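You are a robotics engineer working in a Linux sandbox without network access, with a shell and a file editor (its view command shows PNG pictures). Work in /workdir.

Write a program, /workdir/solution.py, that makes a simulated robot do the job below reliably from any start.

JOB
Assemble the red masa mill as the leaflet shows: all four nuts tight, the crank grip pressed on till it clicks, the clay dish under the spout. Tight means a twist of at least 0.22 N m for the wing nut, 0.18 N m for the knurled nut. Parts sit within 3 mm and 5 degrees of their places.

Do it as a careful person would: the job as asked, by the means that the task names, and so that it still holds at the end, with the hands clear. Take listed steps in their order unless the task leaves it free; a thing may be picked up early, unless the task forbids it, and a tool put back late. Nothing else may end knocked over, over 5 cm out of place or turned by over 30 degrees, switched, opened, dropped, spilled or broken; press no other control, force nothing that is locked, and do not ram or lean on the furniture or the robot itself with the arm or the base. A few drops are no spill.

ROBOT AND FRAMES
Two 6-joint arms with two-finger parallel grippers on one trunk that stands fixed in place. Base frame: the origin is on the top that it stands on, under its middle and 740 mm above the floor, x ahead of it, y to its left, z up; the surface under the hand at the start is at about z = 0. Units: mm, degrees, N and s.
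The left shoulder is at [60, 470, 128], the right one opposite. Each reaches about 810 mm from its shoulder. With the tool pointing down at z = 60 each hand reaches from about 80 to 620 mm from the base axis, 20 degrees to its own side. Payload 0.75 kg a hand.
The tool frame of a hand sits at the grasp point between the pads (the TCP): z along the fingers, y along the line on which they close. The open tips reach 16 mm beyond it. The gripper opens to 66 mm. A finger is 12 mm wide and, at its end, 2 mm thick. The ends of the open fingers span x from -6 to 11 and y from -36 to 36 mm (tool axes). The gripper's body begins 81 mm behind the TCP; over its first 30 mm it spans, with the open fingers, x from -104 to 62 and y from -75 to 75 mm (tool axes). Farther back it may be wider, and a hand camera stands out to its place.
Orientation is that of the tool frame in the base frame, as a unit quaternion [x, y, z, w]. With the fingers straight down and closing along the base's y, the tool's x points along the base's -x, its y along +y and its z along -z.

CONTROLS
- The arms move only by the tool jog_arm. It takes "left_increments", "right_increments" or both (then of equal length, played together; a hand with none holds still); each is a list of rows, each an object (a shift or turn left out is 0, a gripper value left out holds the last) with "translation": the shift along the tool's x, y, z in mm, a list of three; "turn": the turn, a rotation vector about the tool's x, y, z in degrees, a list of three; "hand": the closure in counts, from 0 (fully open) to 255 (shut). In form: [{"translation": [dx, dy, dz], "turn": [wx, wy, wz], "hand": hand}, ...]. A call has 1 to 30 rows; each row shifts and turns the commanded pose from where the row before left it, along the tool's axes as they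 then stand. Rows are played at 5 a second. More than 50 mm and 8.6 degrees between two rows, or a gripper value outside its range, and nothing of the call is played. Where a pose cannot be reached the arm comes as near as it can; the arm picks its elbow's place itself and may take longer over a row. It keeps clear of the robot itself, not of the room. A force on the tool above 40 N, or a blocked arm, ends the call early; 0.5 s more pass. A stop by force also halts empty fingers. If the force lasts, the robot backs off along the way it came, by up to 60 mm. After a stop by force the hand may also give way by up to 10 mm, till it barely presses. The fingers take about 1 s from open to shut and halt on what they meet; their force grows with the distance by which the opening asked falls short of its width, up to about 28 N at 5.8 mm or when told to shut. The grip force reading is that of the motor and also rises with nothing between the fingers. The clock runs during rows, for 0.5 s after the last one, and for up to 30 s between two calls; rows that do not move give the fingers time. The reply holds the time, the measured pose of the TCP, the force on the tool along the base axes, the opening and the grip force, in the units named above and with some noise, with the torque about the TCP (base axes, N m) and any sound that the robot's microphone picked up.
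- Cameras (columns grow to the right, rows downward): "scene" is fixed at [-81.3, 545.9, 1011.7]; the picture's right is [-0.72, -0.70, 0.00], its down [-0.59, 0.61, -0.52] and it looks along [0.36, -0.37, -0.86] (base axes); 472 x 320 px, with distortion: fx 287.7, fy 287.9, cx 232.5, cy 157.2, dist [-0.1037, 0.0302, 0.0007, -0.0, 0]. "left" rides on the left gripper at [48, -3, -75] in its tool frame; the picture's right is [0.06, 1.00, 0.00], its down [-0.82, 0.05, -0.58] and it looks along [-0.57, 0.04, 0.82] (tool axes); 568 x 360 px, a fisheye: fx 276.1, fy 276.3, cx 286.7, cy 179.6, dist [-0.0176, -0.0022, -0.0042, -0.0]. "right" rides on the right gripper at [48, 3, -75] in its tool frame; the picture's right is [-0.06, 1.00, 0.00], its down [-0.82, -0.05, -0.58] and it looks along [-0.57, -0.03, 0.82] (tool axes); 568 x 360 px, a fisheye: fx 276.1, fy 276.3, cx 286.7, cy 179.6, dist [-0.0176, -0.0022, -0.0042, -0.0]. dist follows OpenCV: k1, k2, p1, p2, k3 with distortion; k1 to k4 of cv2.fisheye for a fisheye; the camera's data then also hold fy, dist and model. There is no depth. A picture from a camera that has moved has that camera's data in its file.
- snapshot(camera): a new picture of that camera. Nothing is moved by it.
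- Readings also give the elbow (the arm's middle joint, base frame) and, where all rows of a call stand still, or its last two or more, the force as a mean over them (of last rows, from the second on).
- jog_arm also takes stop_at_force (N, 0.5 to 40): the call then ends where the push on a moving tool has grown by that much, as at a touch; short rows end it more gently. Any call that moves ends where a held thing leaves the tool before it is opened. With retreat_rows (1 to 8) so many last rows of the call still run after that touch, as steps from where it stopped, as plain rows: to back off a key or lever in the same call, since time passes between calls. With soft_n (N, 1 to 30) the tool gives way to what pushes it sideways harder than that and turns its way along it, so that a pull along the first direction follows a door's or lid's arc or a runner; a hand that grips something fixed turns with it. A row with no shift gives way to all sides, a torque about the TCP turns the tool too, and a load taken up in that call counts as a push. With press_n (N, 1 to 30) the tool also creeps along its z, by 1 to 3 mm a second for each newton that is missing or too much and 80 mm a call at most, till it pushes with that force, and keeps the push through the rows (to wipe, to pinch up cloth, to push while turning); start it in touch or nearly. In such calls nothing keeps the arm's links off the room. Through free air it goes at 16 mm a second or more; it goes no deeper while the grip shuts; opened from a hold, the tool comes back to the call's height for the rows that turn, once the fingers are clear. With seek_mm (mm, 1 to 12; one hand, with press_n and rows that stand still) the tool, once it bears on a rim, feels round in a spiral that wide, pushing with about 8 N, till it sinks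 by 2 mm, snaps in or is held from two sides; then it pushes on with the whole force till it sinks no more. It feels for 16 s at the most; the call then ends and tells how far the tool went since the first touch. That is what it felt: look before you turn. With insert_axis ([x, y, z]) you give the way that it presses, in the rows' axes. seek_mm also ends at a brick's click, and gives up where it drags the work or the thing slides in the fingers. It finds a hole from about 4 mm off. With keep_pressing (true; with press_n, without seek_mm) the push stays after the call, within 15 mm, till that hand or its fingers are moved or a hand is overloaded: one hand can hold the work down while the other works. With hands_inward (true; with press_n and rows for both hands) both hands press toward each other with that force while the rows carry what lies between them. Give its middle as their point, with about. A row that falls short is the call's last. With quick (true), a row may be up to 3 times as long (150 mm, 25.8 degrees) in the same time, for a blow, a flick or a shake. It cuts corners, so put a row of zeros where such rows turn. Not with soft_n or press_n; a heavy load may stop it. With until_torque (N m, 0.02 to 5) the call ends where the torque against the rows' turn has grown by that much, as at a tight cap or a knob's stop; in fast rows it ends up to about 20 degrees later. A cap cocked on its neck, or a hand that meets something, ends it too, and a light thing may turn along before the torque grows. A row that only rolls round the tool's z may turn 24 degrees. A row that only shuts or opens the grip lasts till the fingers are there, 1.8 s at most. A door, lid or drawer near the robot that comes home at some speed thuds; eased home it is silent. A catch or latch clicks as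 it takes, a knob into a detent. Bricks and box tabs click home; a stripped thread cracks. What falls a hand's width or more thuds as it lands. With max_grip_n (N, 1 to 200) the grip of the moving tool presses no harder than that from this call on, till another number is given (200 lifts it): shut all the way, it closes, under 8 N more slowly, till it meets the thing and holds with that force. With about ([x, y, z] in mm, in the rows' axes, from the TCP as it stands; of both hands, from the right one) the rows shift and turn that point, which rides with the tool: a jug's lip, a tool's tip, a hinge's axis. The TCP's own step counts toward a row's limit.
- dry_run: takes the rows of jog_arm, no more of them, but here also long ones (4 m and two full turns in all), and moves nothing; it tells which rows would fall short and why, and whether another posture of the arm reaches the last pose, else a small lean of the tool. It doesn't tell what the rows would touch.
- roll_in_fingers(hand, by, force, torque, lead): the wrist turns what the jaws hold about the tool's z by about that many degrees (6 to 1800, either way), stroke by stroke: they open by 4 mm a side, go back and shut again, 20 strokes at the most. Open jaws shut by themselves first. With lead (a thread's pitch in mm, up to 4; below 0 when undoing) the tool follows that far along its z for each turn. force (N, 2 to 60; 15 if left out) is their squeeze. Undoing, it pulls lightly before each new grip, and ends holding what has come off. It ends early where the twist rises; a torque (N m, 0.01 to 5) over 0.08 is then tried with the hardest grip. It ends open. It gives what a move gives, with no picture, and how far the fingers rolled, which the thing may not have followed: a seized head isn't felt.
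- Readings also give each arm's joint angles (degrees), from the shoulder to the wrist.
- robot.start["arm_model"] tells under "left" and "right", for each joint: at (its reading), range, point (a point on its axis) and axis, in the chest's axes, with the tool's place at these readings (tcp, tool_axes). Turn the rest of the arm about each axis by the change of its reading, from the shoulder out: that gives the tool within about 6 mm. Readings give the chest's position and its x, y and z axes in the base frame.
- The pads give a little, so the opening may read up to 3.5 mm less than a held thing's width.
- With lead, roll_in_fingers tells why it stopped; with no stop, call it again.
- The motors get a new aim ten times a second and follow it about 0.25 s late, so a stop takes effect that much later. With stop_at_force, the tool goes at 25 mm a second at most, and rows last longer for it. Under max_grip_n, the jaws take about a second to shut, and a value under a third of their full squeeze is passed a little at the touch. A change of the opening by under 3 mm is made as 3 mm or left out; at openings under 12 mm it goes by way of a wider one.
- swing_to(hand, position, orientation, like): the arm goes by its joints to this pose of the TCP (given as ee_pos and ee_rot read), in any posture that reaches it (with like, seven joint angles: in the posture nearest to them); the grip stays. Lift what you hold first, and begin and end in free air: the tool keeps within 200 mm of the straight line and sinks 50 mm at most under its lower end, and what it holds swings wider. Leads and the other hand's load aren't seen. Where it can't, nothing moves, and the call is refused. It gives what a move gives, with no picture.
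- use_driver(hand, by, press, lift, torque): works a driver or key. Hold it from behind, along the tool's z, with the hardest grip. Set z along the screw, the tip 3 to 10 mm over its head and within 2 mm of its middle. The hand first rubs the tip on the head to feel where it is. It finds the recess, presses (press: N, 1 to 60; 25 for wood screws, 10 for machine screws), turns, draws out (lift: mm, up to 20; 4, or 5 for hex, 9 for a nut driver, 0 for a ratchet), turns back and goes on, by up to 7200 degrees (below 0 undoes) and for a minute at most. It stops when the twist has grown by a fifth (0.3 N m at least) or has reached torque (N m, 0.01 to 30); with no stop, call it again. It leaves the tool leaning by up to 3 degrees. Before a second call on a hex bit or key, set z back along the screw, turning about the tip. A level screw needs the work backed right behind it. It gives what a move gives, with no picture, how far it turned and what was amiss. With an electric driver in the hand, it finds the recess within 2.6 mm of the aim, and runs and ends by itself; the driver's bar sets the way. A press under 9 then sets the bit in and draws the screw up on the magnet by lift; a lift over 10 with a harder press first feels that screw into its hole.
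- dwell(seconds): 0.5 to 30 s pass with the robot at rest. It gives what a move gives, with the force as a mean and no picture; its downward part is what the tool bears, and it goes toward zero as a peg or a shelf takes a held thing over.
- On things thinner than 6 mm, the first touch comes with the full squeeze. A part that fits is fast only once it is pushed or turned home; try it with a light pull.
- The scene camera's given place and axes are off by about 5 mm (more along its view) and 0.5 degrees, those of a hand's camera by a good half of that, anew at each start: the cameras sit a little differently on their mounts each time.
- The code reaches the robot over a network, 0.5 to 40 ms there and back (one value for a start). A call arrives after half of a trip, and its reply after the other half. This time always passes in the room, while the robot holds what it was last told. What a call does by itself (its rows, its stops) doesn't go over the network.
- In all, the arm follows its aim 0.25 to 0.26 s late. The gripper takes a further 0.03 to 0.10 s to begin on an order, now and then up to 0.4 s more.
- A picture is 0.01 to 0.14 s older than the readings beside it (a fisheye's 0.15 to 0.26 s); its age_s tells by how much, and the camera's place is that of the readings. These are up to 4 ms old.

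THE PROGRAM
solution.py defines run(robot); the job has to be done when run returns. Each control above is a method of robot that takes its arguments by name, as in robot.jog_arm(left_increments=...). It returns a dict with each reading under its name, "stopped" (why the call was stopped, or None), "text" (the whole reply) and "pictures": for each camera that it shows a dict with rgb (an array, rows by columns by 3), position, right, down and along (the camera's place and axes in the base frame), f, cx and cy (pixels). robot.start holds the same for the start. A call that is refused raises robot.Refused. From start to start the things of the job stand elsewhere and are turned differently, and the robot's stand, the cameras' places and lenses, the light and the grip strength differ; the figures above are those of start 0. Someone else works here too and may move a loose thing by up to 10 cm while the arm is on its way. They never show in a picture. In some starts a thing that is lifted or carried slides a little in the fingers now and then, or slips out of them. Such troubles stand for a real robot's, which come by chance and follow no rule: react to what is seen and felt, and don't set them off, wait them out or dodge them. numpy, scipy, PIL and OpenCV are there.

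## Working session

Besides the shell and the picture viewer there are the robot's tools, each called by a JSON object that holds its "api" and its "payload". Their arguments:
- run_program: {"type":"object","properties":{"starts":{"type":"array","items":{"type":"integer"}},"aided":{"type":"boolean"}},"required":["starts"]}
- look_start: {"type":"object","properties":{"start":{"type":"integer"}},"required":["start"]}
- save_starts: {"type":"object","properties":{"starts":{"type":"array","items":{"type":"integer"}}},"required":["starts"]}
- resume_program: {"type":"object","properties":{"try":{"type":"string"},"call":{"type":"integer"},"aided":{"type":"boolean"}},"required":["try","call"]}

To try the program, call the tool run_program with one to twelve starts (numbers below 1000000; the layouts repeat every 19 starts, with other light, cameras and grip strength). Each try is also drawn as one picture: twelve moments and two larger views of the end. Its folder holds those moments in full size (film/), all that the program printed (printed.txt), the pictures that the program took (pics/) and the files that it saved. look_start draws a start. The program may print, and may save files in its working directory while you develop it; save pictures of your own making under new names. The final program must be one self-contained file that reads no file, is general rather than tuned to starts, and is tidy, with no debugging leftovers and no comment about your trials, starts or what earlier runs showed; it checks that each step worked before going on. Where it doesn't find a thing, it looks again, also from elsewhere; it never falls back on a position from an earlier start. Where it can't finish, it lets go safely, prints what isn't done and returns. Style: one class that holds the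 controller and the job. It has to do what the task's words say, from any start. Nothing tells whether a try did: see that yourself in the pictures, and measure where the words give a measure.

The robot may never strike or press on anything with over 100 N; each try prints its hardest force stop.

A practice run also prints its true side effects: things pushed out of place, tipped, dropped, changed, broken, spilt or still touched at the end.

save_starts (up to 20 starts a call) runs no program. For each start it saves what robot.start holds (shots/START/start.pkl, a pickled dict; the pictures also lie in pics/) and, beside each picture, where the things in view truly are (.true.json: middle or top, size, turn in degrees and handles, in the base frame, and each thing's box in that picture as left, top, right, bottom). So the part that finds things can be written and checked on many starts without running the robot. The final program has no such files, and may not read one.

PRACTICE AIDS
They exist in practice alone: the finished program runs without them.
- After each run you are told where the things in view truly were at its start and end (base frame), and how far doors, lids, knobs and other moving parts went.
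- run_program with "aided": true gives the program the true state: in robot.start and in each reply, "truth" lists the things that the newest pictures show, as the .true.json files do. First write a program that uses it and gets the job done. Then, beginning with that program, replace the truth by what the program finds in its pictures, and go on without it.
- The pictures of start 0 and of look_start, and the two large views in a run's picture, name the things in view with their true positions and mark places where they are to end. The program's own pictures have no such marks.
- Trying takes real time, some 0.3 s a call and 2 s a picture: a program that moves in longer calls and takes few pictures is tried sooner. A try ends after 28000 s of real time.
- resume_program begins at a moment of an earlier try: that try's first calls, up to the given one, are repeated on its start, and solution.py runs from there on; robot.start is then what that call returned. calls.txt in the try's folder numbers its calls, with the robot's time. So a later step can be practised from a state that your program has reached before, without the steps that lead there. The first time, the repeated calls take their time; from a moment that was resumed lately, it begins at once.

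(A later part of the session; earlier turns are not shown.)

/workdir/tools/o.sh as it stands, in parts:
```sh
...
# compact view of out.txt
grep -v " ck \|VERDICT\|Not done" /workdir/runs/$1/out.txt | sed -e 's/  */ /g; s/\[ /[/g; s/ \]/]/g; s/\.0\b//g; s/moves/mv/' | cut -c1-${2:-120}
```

```bash
cd /workdir/runs; awk -F'[][ ]' '$2>=545 && $2<=580' 058_start12/log.txt | cut -c1-220; echo; awk -F'[][ ]' '$2>=655 && $2<=690' 058_start17/log.txt | cut -c1-220
```

```text
[546 987s] fit 546 l mill OK sup 0.58 n 477 sur 1.5 d [ 1.6 -0.2 -0.6  0.1  0.2  0.2] dist 264
[550 992s] swing_to None {} 
[556 1001s] stroke 0 T 0.16 q6 -164 w 13.7 [-0.4  2.5  4.8]
[557 1002s] swing_to None {} 
[562 1018s] jog_arm stopped in row 18 (left hand): the force on the tool passed its limit at 43 N (the readings are from after the stop); the commanded pose is now the measured one {"left joints allow a turn about the to
[563 1018s] swing_to None {'stops so far': '1, the hardest at 43 N'} stops so far: 1, the hardest at 43 N
[563 1018s] #  RECOVER {'put_back': False} [(9.5, None), (66.0, None)]
[564 1019s] swing_to None {'stops so far': '1, the hardest at 43 N'} stops so far: 1, the hardest at 43 N
[567 1022s] swing_to None {'stops so far': '1, the hardest at 43 N'} stops so far: 1, the hardest at 43 N
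[572 1038s] fit 572 l mill OK sup 0.56 n 479 sur 1.8 d [ 1.9 -0.3 -0.5  0.1  0.2  0.2] dist 263
[576 1044s] swing_to None {'stops so far': '1, the hardest at 43 N'} stops so far: 1, the hardest at 43 N

[660 1144s] stroke 0 T 0.42 q6 -58 w 14.3 [-7.4 -7.1  4.1]
[660 1144s] #  twist 0.42
[661 1145s] swing_to None {} 
[670 1163s] jog_arm stopped in row 12 (left hand): the torque grew by the amount asked; the commanded pose is now the measured one {"left joints allow a turn about the tool's z of": [20.0, -320.0]} left joints allow a tu
[671 1164s] swing_to None {} 
[675 1168s] jog_arm stopped in row 2 (left hand): the force on the tool passed its limit at 45 N (the readings are from after the stop); the commanded pose is now the measured one {"left joints allow a turn about the too
[676 1168s] swing_to None {'stops so far': '1, the hardest at 45 N'} stops so far: 1, the hardest at 45 N
[676 1168s] #  RECOVER {'put_back': False} [(11.8, None), (66.0, None)]
[677 1169s] swing_to None {'stops so far': '1, the hardest at 45 N'} stops so far: 1, the hardest at 45 N
[680 1172s] swing_to None {'stops so far': '1, the hardest at 45 N'} stops so far: 1, the hardest at 45 N
[686 1194s] fit 686 l mill OK sup 0.48 n 480 sur 1.9 d [ 2.3 -0.3 -0.3 -0.1  0.   0.3] dist 252
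```

```bash
cd /workdir/runs; for s in 11 12 13 15 16 17 18 20; do echo == $s; grep -E "stroke (0|18) |# ck (1[0-9]|20) |RECOVER" 058_start$s/log.txt | awk '/ck/{printf "\n ck%s:",$5; next} /RECOVER/{printf " RECOVER"; next} {printf " %s",$6}' | head -11; echo; done
```

```text
== 11

 ck10:
 ck11: 0.04 0.04 0.01 0.06 0.09 0.04 0.03 0.02 0.03 0.04 0.04
 ck12: 0.03 0.00 0.00 0.03 0.05 0.03 0.04 0.03 0.00 0.00 0.00
 ck13: 0.01 0.00 0.03 0.06 0.06 0.01 0.05 0.06 0.04 0.03 0.03
 ck14: 0.14 0.25 0.61
 ck15: 0.16 0.43 0.05 0.86
 ck16:
 ck{'put_back'::
 ck{'put_back'::
 ck{'put_back'::

== 12

 ck10:
 ck11: 0.00 0.00 0.02 0.02 0.01 0.00 0.03 0.00 0.04 0.06 0.04
 ck12: 0.02 0.04 0.04 0.04 0.05 0.00 0.05 0.06 0.06 0.00 0.06
 ck13: 0.06 0.04 0.04 0.04 0.05 0.01 0.04 0.01 0.05 0.04 0.06
 ck14: 0.09 0.09 0.15 0.62
 ck15: 0.16
 ck{'put_back':: 0.55
 ck16: 0.19 0.96
 ck17: 0.79
 ck18: 0.60

== 13

 ck10:
 ck11: 0.00 0.01 0.04 0.05 0.03 0.02 0.04 0.05 0.00 0.09 0.04
 ck12: 0.06 0.06 0.04 0.02 0.05 0.04 0.03 0.04 0.04 0.03 0.09
 ck13: 0.00 0.04 0.00 0.06 0.02 0.31
 ck14: 0.05 0.05 0.55
 ck15: 0.18 0.31 0.06 0.42 0.77
 ck16: 0.21 0.53 0.13 0.19 0.10 0.11 0.14 0.12
 ck{'put_back':: 0.22 0.65
 ck17: 0.55
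 ck18: 0.63

== 15

 ck{'put_back'::
 ck{'put_back'::
 ck10:
 ck11: 0.01 0.01 0.07 0.00 0.07 0.02 0.07 0.04 0.03 0.04 0.03
 ck12: 0.04 0.06 0.03 0.04 0.04 0.02 0.02 0.05 0.03 0.07 0.04
 ck13: 0.00 0.03 0.01 0.03 0.06 0.03 0.00 0.01 0.02 0.07 0.03
 ck14: 0.16 0.13 0.61
 ck15: 0.23 0.62
 ck16: 0.13 0.61
 ck17: 0.66

== 16

 ck10:
 ck11: 0.00 0.00 0.01 0.01 0.05 0.04 0.02 0.06 0.05 0.03 0.00
 ck12: 0.01 0.04 0.06 0.03 0.08 0.00 0.08 0.05 0.00 0.03 0.06
 ck13: 0.00 0.00 0.00 0.02 0.05 0.02 0.04 0.08 0.04 0.03 0.03
 ck14: 0.12 0.06 0.55
 ck15: 0.25 0.62
 ck16: 0.16 0.58
 ck17: 0.65
 ck18: 0.68
 ck19: 0.74

== 17

 ck{'put_back'::
 ck10:
 ck11: 0.00 0.00 0.08 0.03 0.04 0.02 0.01 0.03 0.03 0.01 0.09
 ck12: 0.00 0.02 0.00 0.02 0.05 0.05 0.00 0.05 0.17 0.27
 ck13: 0.01 0.00 0.00 0.03 0.05 0.00 0.04 0.01 0.00 0.29
 ck14: 0.12 0.12 0.16 0.48 0.00 0.91
 ck15: 0.06 0.07 0.44 0.42
 ck{'put_back':: 0.56
 ck16: 0.16 0.49 0.40 0.61
 ck17: 0.63

== 18

 ck10:
 ck{'put_back'::
 ck11: 0.00 0.04 0.02 0.01 0.05 0.03 0.01 0.02 0.06 0.05 0.04
 ck12: 0.00 0.00 0.01 0.04 0.09 0.03 0.00 0.05 0.04 0.01 0.03
 ck13: 0.02 0.02 0.00 0.03 0.04 0.07 0.01 0.07 0.06 0.06 0.06
 ck14: 0.09 0.12 0.57
 ck15: 0.19 0.44 0.62
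 ck16: 0.15 0.20 0.58
 ck17: 0.82
 ck18: 0.58

== 20

 ck10:
 ck11: 0.03 0.06 0.02 0.03 0.01 0.06 0.03 0.02 0.02 0.07 0.01
 ck12: 0.06 0.04 0.02 0.03 0.04 0.03 0.04 0.03 0.05 0.00 0.00
 ck13: 0.02 0.05 0.04 0.03 0.08 0.03 0.04 0.03 0.01 0.01 0.04
 ck14: 0.04 0.08 0.61
 ck15: 0.11 0.21 0.84
 ck16: 0.11 0.75
 ck17: 0.73
 ck18: 0.57
 ck19: 0.58
```

```bash
cd /workdir/runs; for s in 11 12 13 17 18 20; do echo == $s; grep -E "stroke 0 |# ck (1[0-9]|20) |RECOVER" 058_start$s/log.txt | sed -n '/ck 13/,/ck 19/p' | awk '/# ck/{printf "\n ck%s:",$5; next} /RECOVER/{printf " RECOVER"; next} {printf " (%s T%s q%s w%s)",substr($1,2),$6,$8,$10}' ; echo; done; ls 058_start13 | head -50 | tr '\n' ' '
```

```text
== 11

 ck13:
 ck14: (531 T0.14 q-94 w13.2) (537 T0.25 q-94 w12.9) (550 T0.61 q44 w12.3)
 ck15: (564 T0.16 q-164 w13.7) (580 T0.43 q-135 w6.7) (590 T0.05 q-164 w13.7) (610 T0.86 q-131 w13.4)
 ck16: RECOVER RECOVER RECOVER RECOVER
 ck17: RECOVER
 ck18:
== 12

 ck13:
 ck14: (520 T0.09 q-94 w13.0) (525 T0.09 q-94 w12.7) (531 T0.15 q-94 w12.7) (541 T0.62 q20 w14.3)
 ck15: (556 T0.16 q-164 w13.7) RECOVER (587 T0.55 q-69 w13.0)
 ck16: (603 T0.19 q-164 w13.3) (613 T0.96 q-20 w15.1)
 ck17: (631 T0.79 q25 w14.4)
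 ck18: (648 T0.60 q-78 w14.8)
 ck19:
== 13

 ck13:
 ck14: (541 T0.05 q-64 w12.5) (549 T0.05 q-64 w12.5) (558 T0.55 q-1 w13.0)
 ck15: (571 T0.18 q-154 w14.2) (577 T0.31 q-153 w13.6) (593 T0.06 q-155 w0.0) (614 T0.42 q-76 w9.3) (627 T0.77 q-73 w21.5)
 ck16: (648 T0.21 q-164 w13.3) (661 T0.53 q-14 w20.3) (671 T0.13 q-164 w13.0) (676 T0.19 q-164 w13.3) (682 T0.10 q-164 w13.3) (690 T0.11 q-164 w13.0) (695 T0.14 q-164 w13.3) (701 T0.12 q-164 w13.0) RECOVER (722 T0.22 q-164 w13.3) (732 T0.65 q-26 w14.2)
 ck17: (754 T0.55 q3 w14.2)
 ck18: (776 T0.63 q-77 w15.1)
 ck19:
== 17

 ck13:
 ck14: (545 T0.12 q-104 w13.6) (552 T0.12 q-104 w12.7) (562 T0.16 q-104 w12.7) (578 T0.48 q-85 w13.3) (586 T0.00 q108 w12.4) (601 T0.91 q-21 w14.3)
 ck15: (618 T0.06 q-165 w13.0) (625 T0.07 q-164 w0.0) (643 T0.44 q-18 w17.7) (660 T0.42 q-58 w14.3) RECOVER (702 T0.56 q-54 w14.9)
 ck16: (719 T0.16 q-164 w13.3) (734 T0.49 q-163 w13.6) (748 T0.40 q-46 w14.6) (763 T0.61 q-56 w14.6)
 ck17: (786 T0.63 q9 w13.3)
 ck18: (803 T0.24 q-164 w13.3) (821 T0.64 q-52 w14.3)
 ck19:
== 18

 ck13:
 ck14: (557 T0.09 q-94 w12.9) (562 T0.12 q-94 w12.7) (576 T0.57 q8 w13.3)
 ck15: (588 T0.19 q-164 w13.1) (602 T0.44 q-23 w14.3) (622 T0.62 q-70 w16.1)
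 ck16: (642 T0.15 q-164 w13.8) (649 T0.20 q-164 w13.8) (660 T0.58 q-53 w14.5)
 ck17: (680 T0.82 q1 w14.0)
 ck18: (700 T0.58 q-72 w15.4)
 ck19:
== 20

 ck13:
 ck14: (568 T0.04 q-94 w12.7) (573 T0.08 q-94 w12.7) (583 T0.61 q-68 w13.5)
 ck15: (596 T0.11 q-164 w13.9) (601 T0.21 q-164 w13.7) (611 T0.84 q-38 w15.8)
 ck16: (624 T0.11 q-164 w12.7) (633 T0.75 q-62 w15.6)
 ck17: (649 T0.73 q-66 w13.9)
 ck18: (665 T0.57 q-35 w16.0)
 ck19:
calls.txt ck_01.pkl ck_02.pkl ck_03.pkl ck_04.pkl ck_05.pkl ck_06.pkl ck_07.pkl ck_08.pkl ck_09.pkl ck_10.pkl ck_11.pkl ck_12.pkl ck_13.pkl ck_14.pkl ck_15.pkl ck_16.pkl ck_17.pkl ck_18.pkl ck_19.pkl ck_20.pkl ck_21.pkl ck_22.pkl ck_23.pkl ck_24.pkl ck_25.pkl ck_26.pkl ck_27.pkl ck_28.pkl ck_29.pkl ck_30.pkl film film.png fits log.txt moves.pkl out.txt pics printed.txt solution.py 
```

```bash
cd /workdir/runs; for s in 11 12 13 14 15 16 17 18 20 24; do echo == $s; grep -E "REJ" 058_start$s/log.txt | awk -F'[][ ]' '$2>60' | grep -v "sur -1.0" | cut -c1-130 | head -8; done; for s in 11 12 13 14 15 16 17 18 20 24; do grep -E "REJ" 058_start$s/log.txt | awk -F'[][ ]' '$2>60' | sed -e 's/.*fit [0-9]* //; s/ REJ.*//'; done | sort | uniq -c | sort -rn
```

```text
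== 11
== 12
== 13
== 14
== 15
== 16
== 17
== 18
== 20
== 24
    138 r wing nut
     29 l mill
     23 l spindle
     18 r mill
     15 r spindle
      8 l wing nut
      7 r worm
      7 r wiper
      6 l washer
      4 r washer
      3 r nylon bush
      3 l knurled nut
      2 r crank grip
      2 r crank
      1 r upper plate
      1 r grinding plate
      1 r gasket
      1 r bridge
      1 l wiper
```

```bash
cd /workdir/runs; for s in 11 12 13 14 15 16 17 18 20 24; do echo "== $s" $(grep -E "gate|Trouble| [lr] [0-9.]+ " 058_start$s/out.txt | sed -e 's/^\[[0-9]* [0-9]*s\] *//' | awk '/^gate/{printf " %s",$4; next} /^Trouble/{printf " T"; next} {printf " | %s:",substr($1,1,4)}'); done
```

```text
== 11 | bron: 8 | spin: 14 | wipe: 10 13 | grin: 10 10 | worm: 6 3 | gask: | uppe: 12 11 | wing: 8 | wing: 10 | wing: 6 T T T T T
== 12 | bron: 9 | spin: 7 | wipe: 10 9 | grin: 14 5 | worm: 5 5 | gask: | uppe: 10 9 | wing: 5 | wing: 6 | wing: 7 T | hopp: 8 | brid: 9 | nylo: 7 7 3 | cran: | cran: 5 5 | wash: 124 | knur: 51 T T T T T
== 13 | bron: 10 | spin: 13 | wipe: 9 4 | grin: 11 9 | worm: 11 5 | gask: | uppe: 12 6 | wing: 11 | wing: 13 | wing: 5 T | hopp: 8 | brid: 14 | nylo: 9 6 2 | cran: | cran: 9 8 | wash: 7 | knur: 9 | cran: 6 | dish:
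== 14 | bron: 5 | spin: 9 | wipe: 8 5 | grin: 9 9 | worm: 7 9 | gask: | uppe: 13 7 | wing: 11 | wing: 6 | wing: 10 | hopp: T T T T T
== 15 | bron: 7 | spin: 4 | wipe: T | wipe: T | wipe: 5 10 | grin: | grin: 13 9 | worm: | worm: 3 7 | gask: | uppe: 15 7 | wing: 7 | wing: 7 | wing: 5 | hopp: 8 | brid: | brid: 11 | nylo: 9 6 7 | cran: | cran: 7 8 | wash: 12 | knur: 9 | cran: 13 | dish:
== 16 | bron: 6 | spin: 2 | wipe: 8 6 | grin: 9 9 | worm: 6 6 | gask: | uppe: 10 11 | wing: 11 | wing: 11 | wing: 6 | hopp: 8 | brid: 5 | nylo: 8 4 6 | cran: | cran: 7 8 | wash: 16 | knur: 8 | cran: 10 | dish:
== 17 | bron: 5 | spin: 10 | wipe: 10 5 | grin: 14 8 | worm: 10 4 | gask: | uppe: 14 8 | wing: 10 | wing: T 8 | wing: 6 T | hopp: 11 | brid: 11 | nylo: 7 5 11 | cran: | cran: 7 4 | wash: 8 | knur: 10 | cran: 9 | dish:
== 18 | bron: 8 | spin: 10 | wipe: | wipe: 8 6 | grin: 9 11 | worm: 6 7 | gask: | uppe: 10 10 | wing: 11 | wing: 10 | wing: T 12 | hopp: 7 | brid: 11 | nylo: 8 3 13 | cran: 10 12 | wash: 12 | knur: 8 | cran: 11 | dish:
== 20 | bron: 8 | spin: 8 | wipe: 7 5 | grin: 13 4 | worm: 9 10 | gask: | uppe: 11 11 | wing: 10 | wing: 25 | wing: 10 | hopp: 11 | brid: 8 | nylo: 7 2 7 | cran: | cran: 6 9 | wash: 4 | knur: 9 | cran: 6 | dish:
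== 24 | bron: 4 | spin: 16 | wipe: 9 9 | grin: | grin: 10 8 | worm: 4 9 | gask: | uppe: 9 8 | wing: 24 T | wing: | wing: | wing: | wing: | wing: | wing: | wing: | wing: | wing: | wing: T | wing: | wing: | wing: | wing: | wing: | wing: | wing: | wing: | wing: | wing: T | wing: | wing: | wing: | wing: | wing: | wing: | wing: | wing: | wing: | wing: T | wing: | wing: | wing: | wing: | wing: | wing: | wing: | wing: | wing: | wing: T
```

```bash
cd /workdir/runs; for s in 11 12 13 14 15 16 17 18 20; do grep -E "REJ" 058_start$s/log.txt | awk -F'[][ ]' '$2>60' | grep -E " l (wing|washer|knurled|wiper)| r (worm|wiper|nylon|crank|upper|grind|gasket|bridge|washer)" | sed -e "s/^/$s /; s/  */ /g" | cut -c1-110; done; echo; awk -F'[][ ]' '$2>=835 && $2<=990' 058_start12/log.txt | grep -E "fit .* (spindle|crank|washer)|gate|inspect" | sed -e 's/  */ /g' | cut -c1-120 | head -50
```

```text
11 [162 275s] fit 162 r wiper REJ sup 0.27 n 202 sur -1.0 d [-0. -0.4 -0.1 -0.1 -0. -0.1] dist 276
11 [246 388s] fit 246 r worm REJ sup 0.25 n 43 sur -1.0 d [ 0.4 0.4 0.2 -0. 0.1 -0.6] dist 253
12 [971 1708s] fit 971 r washer REJ sup 0.29 n 96 sur -1.0 d [ 1. 0.8 -0.7 -0.1 0.1 0. ] dist 116
12 [1009 1791s] fit 1008 l knurled nut REJ sup 0.25 n 108 sur -1.0 d [ 0. -0.2 -0.1 0.2 -0.1 -0. ] dist 109
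12 [1040 1851s] fit 1039 l knurled nut REJ sup 0.30 n 109 sur -1.0 d [-0. -0.3 -0.1 0.2 0. -0.1] dist 109
13 [132 255s] fit 132 r wiper REJ sup 0.33 n 269 sur -1.0 d [-0.1 0.2 -0.2 0. 0.2 -0. ] dist 209
13 [224 378s] fit 224 r worm REJ sup 0.25 n 40 sur -1.0 d [ 0.1 -0. -0.6 0.1 0. -0.1] dist 216
13 [236 390s] fit 236 r worm REJ sup 0.31 n 24 sur -1.0 d [-0.1 -0.1 -0.2 0. -0.1 -0. ] dist 240
13 [245 399s] fit 245 r worm REJ sup 0.33 n 44 sur -1.0 d [ 0.3 0.8 0.3 -0.1 0. -0.5] dist 260
13 [912 1583s] fit 912 r nylon bush REJ sup 0.23 n 72 sur -1.0 d [ 0. 0.2 0.2 -0. 0. -0. ] dist 229
13 [970 1674s] fit 970 r crank REJ sup 0.21 n 270 sur -1.0 d [ 0.4 -0.1 0.3 -0.2 0.2 -0.1] dist 234
13 [998 1714s] fit 997 l washer REJ sup 0.24 n 42 sur -1.0 d [ 0.1 0. -0.5 0. -0. 0. ] dist 217
14 [122 236s] fit 122 r wiper REJ sup 0.32 n 258 sur -1.0 d [-0. 0.3 -0.2 -0.4 -0.1 0.1] dist 241
15 [189 350s] fit 189 r wiper REJ sup 0.33 n 180 sur -1.0 d [-0.8 -0.5 -0.4 -0.6 0.8 -0.1] dist 203
15 [429 706s] fit 428 l wing nut REJ sup 0.28 n 149 sur -1.0 d [-0.2 -0.8 -0.5 0.4 -0.5 0.7] dist 107
15 [433 708s] fit 432 l wing nut REJ sup 0.30 n 151 sur -1.0 d [ 0.1 -1. -0.4 0.1 -0.5 1.1] dist 107
15 [443 722s] fit 442 l wing nut REJ sup 0.32 n 153 sur -1.0 d [ 0. 0. 0. 0. -0. 0.3] dist 127
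15 [750 1336s] fit 750 r bridge REJ sup 0.14 n 531 sur -1.0 d [-0.9 -5.8 -0.2 -0.1 -0. 1.6] dist 141
15 [924 1586s] fit 923 l washer REJ sup 0.35 n 55 sur -1.0 d [-0. 0.5 -0.2 -0. 0. 0. ] dist 218
16 [863 1512s] fit 862 l washer REJ sup 0.32 n 42 sur -1.0 d [-0.1 -0.1 -0.9 0. 0. 0. ] dist 218
17 [359 585s] fit 359 l wing nut REJ sup 0.32 n 102 sur -1.0 d [-0.1 0. -0.6 -1. -0.2 2.3] dist 104
17 [371 603s] fit 370 l wing nut REJ sup 0.33 n 107 sur -1.0 d [-0.1 0. -0.2 -0.7 -0.2 0.2] dist 102
17 [382 618s] fit 381 l wing nut REJ sup 0.30 n 138 sur -1.0 d [-0.2 -0. 0.1 0. -0. -2.8] dist 129
17 [983 1630s] fit 983 r nylon bush REJ sup 0.19 n 72 sur -1.0 d [ 0. -0. -0. 0. -0. 0.] dist 229
17 [1046 1746s] fit 1046 l washer REJ sup 0.29 n 54 sur -1.0 d [ 0.1 0.1 0.3 -0. -0.1 0. ] dist 208
17 [1061 1764s] fit 1060 l washer REJ sup 0.14 n 52 sur -1.0 d [-0.1 0.1 -0.5 0. -0. 0. ] dist 216
17 [1076 1799s] fit 1075 l knurled nut REJ sup 0.24 n 115 sur -1.0 d [ 0. 0.4 1.3 -0.3 0.1 0.1] dist 104
17 [1205 2004s] fit 1205 r crank grip REJ sup 0.34 n 113 sur -1.0 d [ 0.2 -0.2 -0.6 0.1 -0.1 0. ] dist 205
18 [115 228s] fit 115 l wiper REJ sup 0.03 n 473 sur -1.0 d [-4.4 -1.6 0.3 0. -0. -4.5] dist 154
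18 [136 265s] fit 136 r wiper REJ sup 0.35 n 293 sur -1.0 d [-0.4 -0.4 -0.6 0. 0.2 -0. ] dist 239
18 [902 1544s] fit 902 r washer REJ sup 0.35 n 51 sur -1.0 d [ 1.2 0.8 1. -0.1 0. 0. ] dist 211
18 [908 1549s] fit 908 r washer REJ sup 0.35 n 55 sur -1.0 d [ 0.6 0.2 0.7 -0. 0. -0. ] dist 214
20 [125 237s] fit 125 r wiper REJ sup 0.30 n 181 sur -1.0 d [-0.2 -0.2 -0.7 0.2 -0.4 0. ] dist 205
20 [181 310s] fit 181 r grinding plate REJ sup 0.34 n 166 sur -1.0 d [-0.1 0.4 0.5 -0.1 -0.1 -0. ] dist 262
20 [212 361s] fit 212 r worm REJ sup 0.06 n 14 sur -1.0 d [ 0.1 -0.3 -0.5 0. -0.1 -0. ] dist 204
20 [256 433s] fit 256 r gasket REJ sup 0.26 n 295 sur -1.0 d [-0.2 -0.1 -3.1 0.7 0.9 0. ] dist 228
20 [292 490s] fit 292 r upper plate REJ sup 0.33 n 352 sur -1.0 d [ 0.6 -0.2 -0.6 -0. 0.1 -0.1] dist 254
20 [334 556s] fit 333 l wing nut REJ sup 0.29 n 139 sur -1.0 d [-0.9 0.3 -0.6 -0.5 -0.5 -0.5] dist 105
20 [337 558s] fit 336 l wing nut REJ sup 0.24 n 144 sur -1.0 d [-0.1 0.1 -0.2 0.8 -0.6 0.1] dist 103
20 [795 1385s] fit 795 r nylon bush REJ sup 0.14 n 71 sur -1.0 d [-0. 0.1 0.1 -0. 0. -0. ] dist 229
20 [880 1525s] fit 879 l washer REJ sup 0.22 n 46 sur -1.0 d [-0.1 0.3 -0.6 0. 0. 0. ] dist 218
20 [880 1525s] fit 880 r washer REJ sup 0.27 n 106 sur -1.0 d [-0.4 -0.3 -0. -0. 0. -0. ] dist 110
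20 [1002 1737s] fit 1002 r crank REJ sup 0.31 n 153 sur -1.0 d [-0.1 0.6 -0.4 -0.1 -0. -0. ] dist 309
20 [1018 1750s] fit 1018 r crank grip REJ sup 0.29 n 119 sur -1.0 d [ 0.2 -0. -0.2 0.1 0. 0. ] dist 205

[839 1465s] fit 838 r spindle hidden
[839 1465s] fit 839 l spindle hidden
[839 1465s] fit 838 r washer OK sup 0.59 n 99 sur 0.4 d [ 0. 0.1 -0.1 -0.1 0.7 -0. ] dist 98
[839 1465s] fit 839 l washer OK sup 0.43 n 56 sur 0.4 d [-0.3 0. -0.1 -0. -0. 0. ] dist 205
[870 1525s] fit 869 r spindle REJ sup 0.31 n 15 sur -1.0 d [-0.1 -0. 0. 0.1 -0.2 -0. ] dist 246
[870 1525s] fit 870 l spindle OK sup 0.52 n 16 sur 2.3 d [-0.2 -0.2 -0.1 0.7 -0.2 -0.1] dist 332
[870 1525s] fit 869 r washer OK sup 0.57 n 101 sur 0.2 d [-0.1 -0. -0.1 -0.1 0.2 -0. ] dist 98
[870 1525s] fit 870 l washer OK sup 0.51 n 58 sur 0.6 d [-0.4 0.2 -0.1 0. -0.2 0. ] dist 202
[906 1590s] fit 905 r spindle hidden
[906 1590s] fit 906 l spindle hidden
[906 1590s] fit 905 r washer OK sup 0.58 n 101 sur 0.2 d [-0.1 0. -0.1 -0.1 -0.3 -0. ] dist 99
[906 1590s] fit 906 l washer OK sup 0.47 n 56 sur 0.4 d [-0.1 0.2 0.1 -0.1 -0. 0. ] dist 201
[940 1654s] fit 939 r spindle hidden
[940 1654s] fit 940 l spindle hidden
[940 1654s] fit 939 r washer OK sup 0.53 n 101 sur 0.2 d [-0. 0. -0.1 -0.1 -0.1 -0. ] dist 99
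[940 1654s] fit 940 l washer OK sup 0.46 n 57 sur 0.2 d [-0. 0.1 0. -0.1 -0.1 0. ] dist 202
[966 1705s] # gate 12.3 moves 124 11>11 11>11 11>11 11>13 11>10 10>11 11>11 11>11 11>10 10>11 11>11 11>3 [ 0.2 -0.8 3.3 
[971 1708s] fit 970 l washer OK sup 0.36 n 58 sur 0.9 d [-0.2 -0.3 -0.6 0. -0. -0. ] dist 209
[971 1708s] fit 971 r washer REJ sup 0.29 n 96 sur -1.0 d [ 1. 0.8 -0.7 -0.1 0.1 0. ] dist 116
[971 1708s] # inspect [-0.2 -0.3 -0.5 0. -0. 0. ] [([396.0, 92.0], [218.0, 223.0], 171.0, 4)]
[988 1741s] fit 987 l spindle hidden
[988 1741s] fit 988 r spindle OK sup 0.42 n 36 sur 1.7 d [ 0.4 0.2 0. -0.1 0.5 0.1] dist 321
```

```bash
cd /workdir/runs; awk -F'[][ ]' '$2>=825 && $2<=905' 058_start12/log.txt | grep -E "lower|rub" | sed -e 's/  */ /g' | cut -c1-140 | head -44; echo; awk -F'[][ ]' '$2>=335 && $2<=372' 058_start24/log.txt | grep -E "lower|rub" | sed -e 's/  */ /g' | cut -c1-140
```

```text
[846 1472s] lower 5.3 [-0.3 0.9 17.5 -0.2 -0.1 0. ] -> [-0.7 0. 10.8 0.2 0.5 0.1] [3.5 3.8 1.4]
[848 1479s] lower 5.3 [ 1.1 1.4 9.2 0. 0.2 -0.2] -> [-0.6 0.4 9.5 0. 0.6 -0.1] [-3.5 -4.9 -0.7]
[848 1479s] rub 1 10.8 -> 9.5
[850 1486s] lower 5.3 [ 1.7 -0.4 12.1 0.3 0.6 0.1] -> [-0.2 0.3 10.6 -0. 0.6 -0.2] [-2.2 -5.6 -2.2]
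[850 1486s] rub 2 9.5 -> 10.6
[852 1493s] lower 5.3 [ 2.1 0.2 13.5 0. 0.5 -0. ] -> [-1.1 -0.1 14.2 0. 1.3 -0. ] [1. 0.9 1.1]
[852 1493s] rub 3.2 10.6 -> 14.2
[859 1501s] lower 5.3 [-0.7 0.1 16.1 -0.2 0. -0.1] -> [-0.8 0.1 10.9 -0.1 0.9 -0.1] [3.4 5.7 3.5]
[861 1508s] lower 5.3 [ 1.2 0.2 7.4 0. -0.1 -0. ] -> [-0.2 0.3 9.5 0. 0.3 -0.1] [-4.1 -6.4 -2. ]
[861 1508s] rub 1 10.9 -> 9.5
[863 1515s] lower 5.3 [ 1.1 0.4 14.3 0.2 0.5 0. ] -> [-1.7 -1.1 10.8 -0.3 0.7 0.1] [0.7 0.8 2.5]
[863 1515s] rub 2 9.5 -> 10.8
[865 1522s] lower 5.3 [ 1.6 1. 13.7 0.2 0.4 0.2] -> [-0.6 0.3 10.9 0.2 0.6 0.2] [-2.5 -5.1 1.5]
[865 1522s] rub 3.2 10.8 -> 10.9
[878 1534s] lower 5.3 [ 0.6 -0.3 15.9 -0.2 -0.8 0.2] -> [-1.1 -0.2 10.7 0.1 0.7 0.2] [4.6 6. 3.6]
[880 1540s] lower 5.3 [-0. -0.7 10.7 0.2 0.5 0.2] -> [-2.2 -0.7 10.7 0.2 1.1 0.1] [0.9 1.8 4.9]
[880 1540s] rub 1 10.7 -> 10.7
[882 1548s] lower 5.3 [ 0. -0.4 12.4 0.3 0.8 0.1] -> [-1.4 -1.4 10.5 -0. 1. 0.2] [-0.7 -1. 5.8]
[882 1548s] rub 2 10.7 -> 10.5
[884 1555s] lower 5.3 [ 0.3 -0.6 14. 0.2 0.7 0.3] -> [-2.2 -0.6 10.4 0.2 1. 0.3] [-0.2 -2.5 3. ]
[884 1555s] rub 3.2 10.5 -> 10.4
[893 1564s] lower 5.3 [-0.1 0.9 14.5 -0. -0.5 0.2] -> [-1.6 0.6 11. -0.1 0.9 0.2] [5. 6.6 2. ]
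[895 1571s] lower 5.3 [ 0.1 0.4 11.9 0.2 0.6 0.3] -> [-1.8 0.2 10.5 0.2 1. 0.3] [1.9 1.2 4.2]
[895 1571s] rub 1 11.0 -> 10.5
[897 1578s] lower 5.3 [ 1. 0.6 14.4 -0. 1. 0.4] -> [-0.2 -0. 10.8 -0. 0.8 0.4] [0. 0.7 4.2]
[897 1578s] rub 2 10.5 -> 10.8
[899 1585s] lower 5.3 [ 0.4 -0.1 15.5 0. 1.1 0.5] -> [-1.4 -0.5 10.5 -0. 0.9 0.1] [0.9 1.4 5.2]
[899 1585s] rub 3.2 10.8 -> 10.5

[344 555s] lower 5 [ 0.2 0.4 16.1 -0. 0. -0.2] -> [ 2. 2.5 10.5 0.4 -0.6 0.2] [ 0.8 -0.1 9.7]
[346 562s] lower 5 [ 0.4 1.1 10.8 0.5 -0.2 0.1] -> [ 0.2 1.4 10.4 0.5 -0.2 0.1] [-0.2 1.2 7.2]
[346 562s] rub 1 10.5 -> 10.4
[348 569s] lower 5 [ 1. 1.1 12.5 0.5 -0.2 -0.1] -> [ 0.7 1.9 10.4 0.6 -0.3 -0.1] [-1.2 1.9 6.4]
[348 569s] rub 2 10.4 -> 10.4
[350 576s] lower 5 [ 0.5 1.3 11.3 0.6 -0.3 0.2] -> [ 0.1 0.8 10.5 0.5 -0.2 -0. ] [-2.9 2.3 5.6]
[350 576s] rub 3.2 10.4 -> 10.5
[354 581s] lower 5 [-0.3 0.6 15.6 -0.3 0.1 0.9] -> [-0.4 2.4 10.4 0.2 -0.1 1.3] [0.7 1.1 7. ]
[356 588s] lower 5 [ 0.7 1. 12.9 0.4 -0.1 1.2] -> [ 0.7 2.2 10.1 0.3 -0.6 1.3] [0.5 1. 6.4]
[356 588s] rub 1 10.4 -> 10.1
[358 595s] lower 5 [-0.6 0.8 11. 0.3 -0.2 1.1] -> [-0.6 1.2 9.5 0.3 -0.1 1.2] [-1.2 1.4 3.7]
[358 595s] rub 2 10.1 -> 9.5
[359 596s] lower 4.0 [-0.6 1.2 9.5 0.3 -0.1 1.2] -> [-0.5 1.4 9.4 0.6 -0.1 -0. ] [-5.4 5.5 3.1]
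[360 597s] lower 8.4 [-0.5 1.4 9.4 0.6 -0.1 -0. ] -> [ 0.4 1.1 10.3 0.1 -0.1 -0.4] [-3.7 2.8 -0.9]
```

```bash
cd /workdir; cp -r src old/src_058; cat tools/ed.py; grep -n "wing nut" runs/058_start24/out.txt | tail -5; cat runs/058_start24/out.txt | tail -3 | cut -c1-900; tail -2 runs/058_start14/out.txt | cut -c1-600
```

```text
import re
def sub(path, old, new, count=1):
    t=open(path).read(); assert t.count(old)>=1, (path, old[:60]); assert count==0 or t.count(old)==count, (t.count(old), old[:60])
    open(path,'w').write(t.replace(old,new))
def method(name, new, path='/workdir/src/g_job.py'):
    """replace a method (with its decorator) by new text"""
    t=open(path).read()
    m=re.search(r'(    @[\w.()=]+\n)?    def '+name+r'\(.*?(?=\n\n    (def |@|# )|\n\n\n|\n?\Z)',t,re.S); assert m,name
    open(path,'w').write(t[:m.start()]+new.strip('\n')+t[m.end():] if new.strip() else t[:m.start()]+t[m.end():].lstrip('\n'))
G='/workdir/src/g_job.py'
182:[722 1496s] wing nut [ 526. -152.] r 12.2 0@26 -> 0@-30 drop 0.0 stage [240.  40.] tilt 0>0
183:[725 1517s]  FIND wing nut
185:Trouble: the wing nut does not stay where it is seen
189:Not done: fitting the wing nut; tightening the wing nuts; fitting the hopper; fitting the bridge; fitting the nylon bush; fitting the crank; fitting the washer; fitting the knurled nut; tightening the knurled nut; fitting the crank grip; pressing the crank grip on; putting the dish under the spout; taking the hands away
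190:VERDICT [('corn hopper', [454.0, 546.0, 35.0], 0.0, 0, -82.0), ('bearing bridge', [556.0, -201.0, 7.0], 0.0, 0, -103.0), ('nylon bush', [260.0, -176.0, 12.0], 0.0, 0, -96.0), ('mill crank', [442.0, -125.0, 15.0], 0.0, 0, -94.0), ('crank washer', [250.0, -288.0, 39.0], 37.0, 0, -121.0), ('clay dish', [394.0, -305.0, 19.0], 0.0, 0, -114.0), ('wing nut0', [345.0, -108.0, 10.0], 0.0, 0, -35.0), ('wing nut1', [511.0, -151.0, 7.0], -5.0, 90, 45.0), ('wing nut2', [204.0, -179.0, 10.0], 0.0, 0, 0.0), ('knurled nut', [281.0, -19.0, 9.0], 0.0, 0, -59.0), ('crank grip', [464.0, 1.0, 21.0], 0.0, 0, -114.0)]
[734 1528s] ck 10 call 734 cpu 482 real 2802
Not done: fitting the wing nut; tightening the wing nuts; fitting the hopper; fitting the bridge; fitting the nylon bush; fitting the crank; fitting the washer; fitting the knurled nut; tightening the knurled nut; fitting the crank grip; pressing the crank grip on; putting the dish under the spout; taking the hands away
VERDICT [('corn hopper', [454.0, 546.0, 35.0], 0.0, 0, -82.0), ('bearing bridge', [556.0, -201.0, 7.0], 0.0, 0, -103.0), ('nylon bush', [260.0, -176.0, 12.0], 0.0, 0, -96.0), ('mill crank', [442.0, -125.0, 15.0], 0.0, 0, -94.0), ('crank washer', [250.0, -288.0, 39.0], 37.0, 0, -121.0), ('clay dish', [394.0, -305.0, 19.0], 0.0, 0, -114.0), ('wing nut0', [345.0, -108.0, 10.0], 0.0, 0, -35.0), ('wing nut1', [511.0, -151.0, 7.0], -5.0, 90, 45.0), ('wing nut2', [204.0, -179.0, 10.0], 0.0, 0, 0.0), ('knurled nut', [281.0, -19.0, 9.0], 0.0, 0, -59.0), ('crank grip', [464.0, 1.0, 21.0], 0.0, 0, -114.0)]
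Not done: fitting the hopper; fitting the bridge; fitting the nylon bush; fitting the crank; fitting the washer; fitting the knurled nut; tightening the knurled nut; fitting the crank grip; pressing the crank grip on; putting the dish under the spout; taking the hands away
VERDICT [('corn hopper', [431.0, 262.0, 45.0], -48.0, 60, -170.0), ('bearing bridge', [502.0, -215.0, 7.0], 0.0, 0, -84.0), ('nylon bush', [369.0, -231.0, 12.0], 0.0, 0, -106.0), ('mill crank', [421.0, -156.0, 15.0], 0.0, 0, -92.0), ('crank washer', [186.0, -241.0, 39.0], 37.0, 0, -123.0), ('clay dish', [303.0, -331.0, 19.0], 0.0, 0, -98.0), ('knurled nut', [300.0, 16.0, 9.0], 0.0, 0, -71.0), ('crank grip', [362.0, -115.0, 21.0], 0.0, 0, -110.0)]
```

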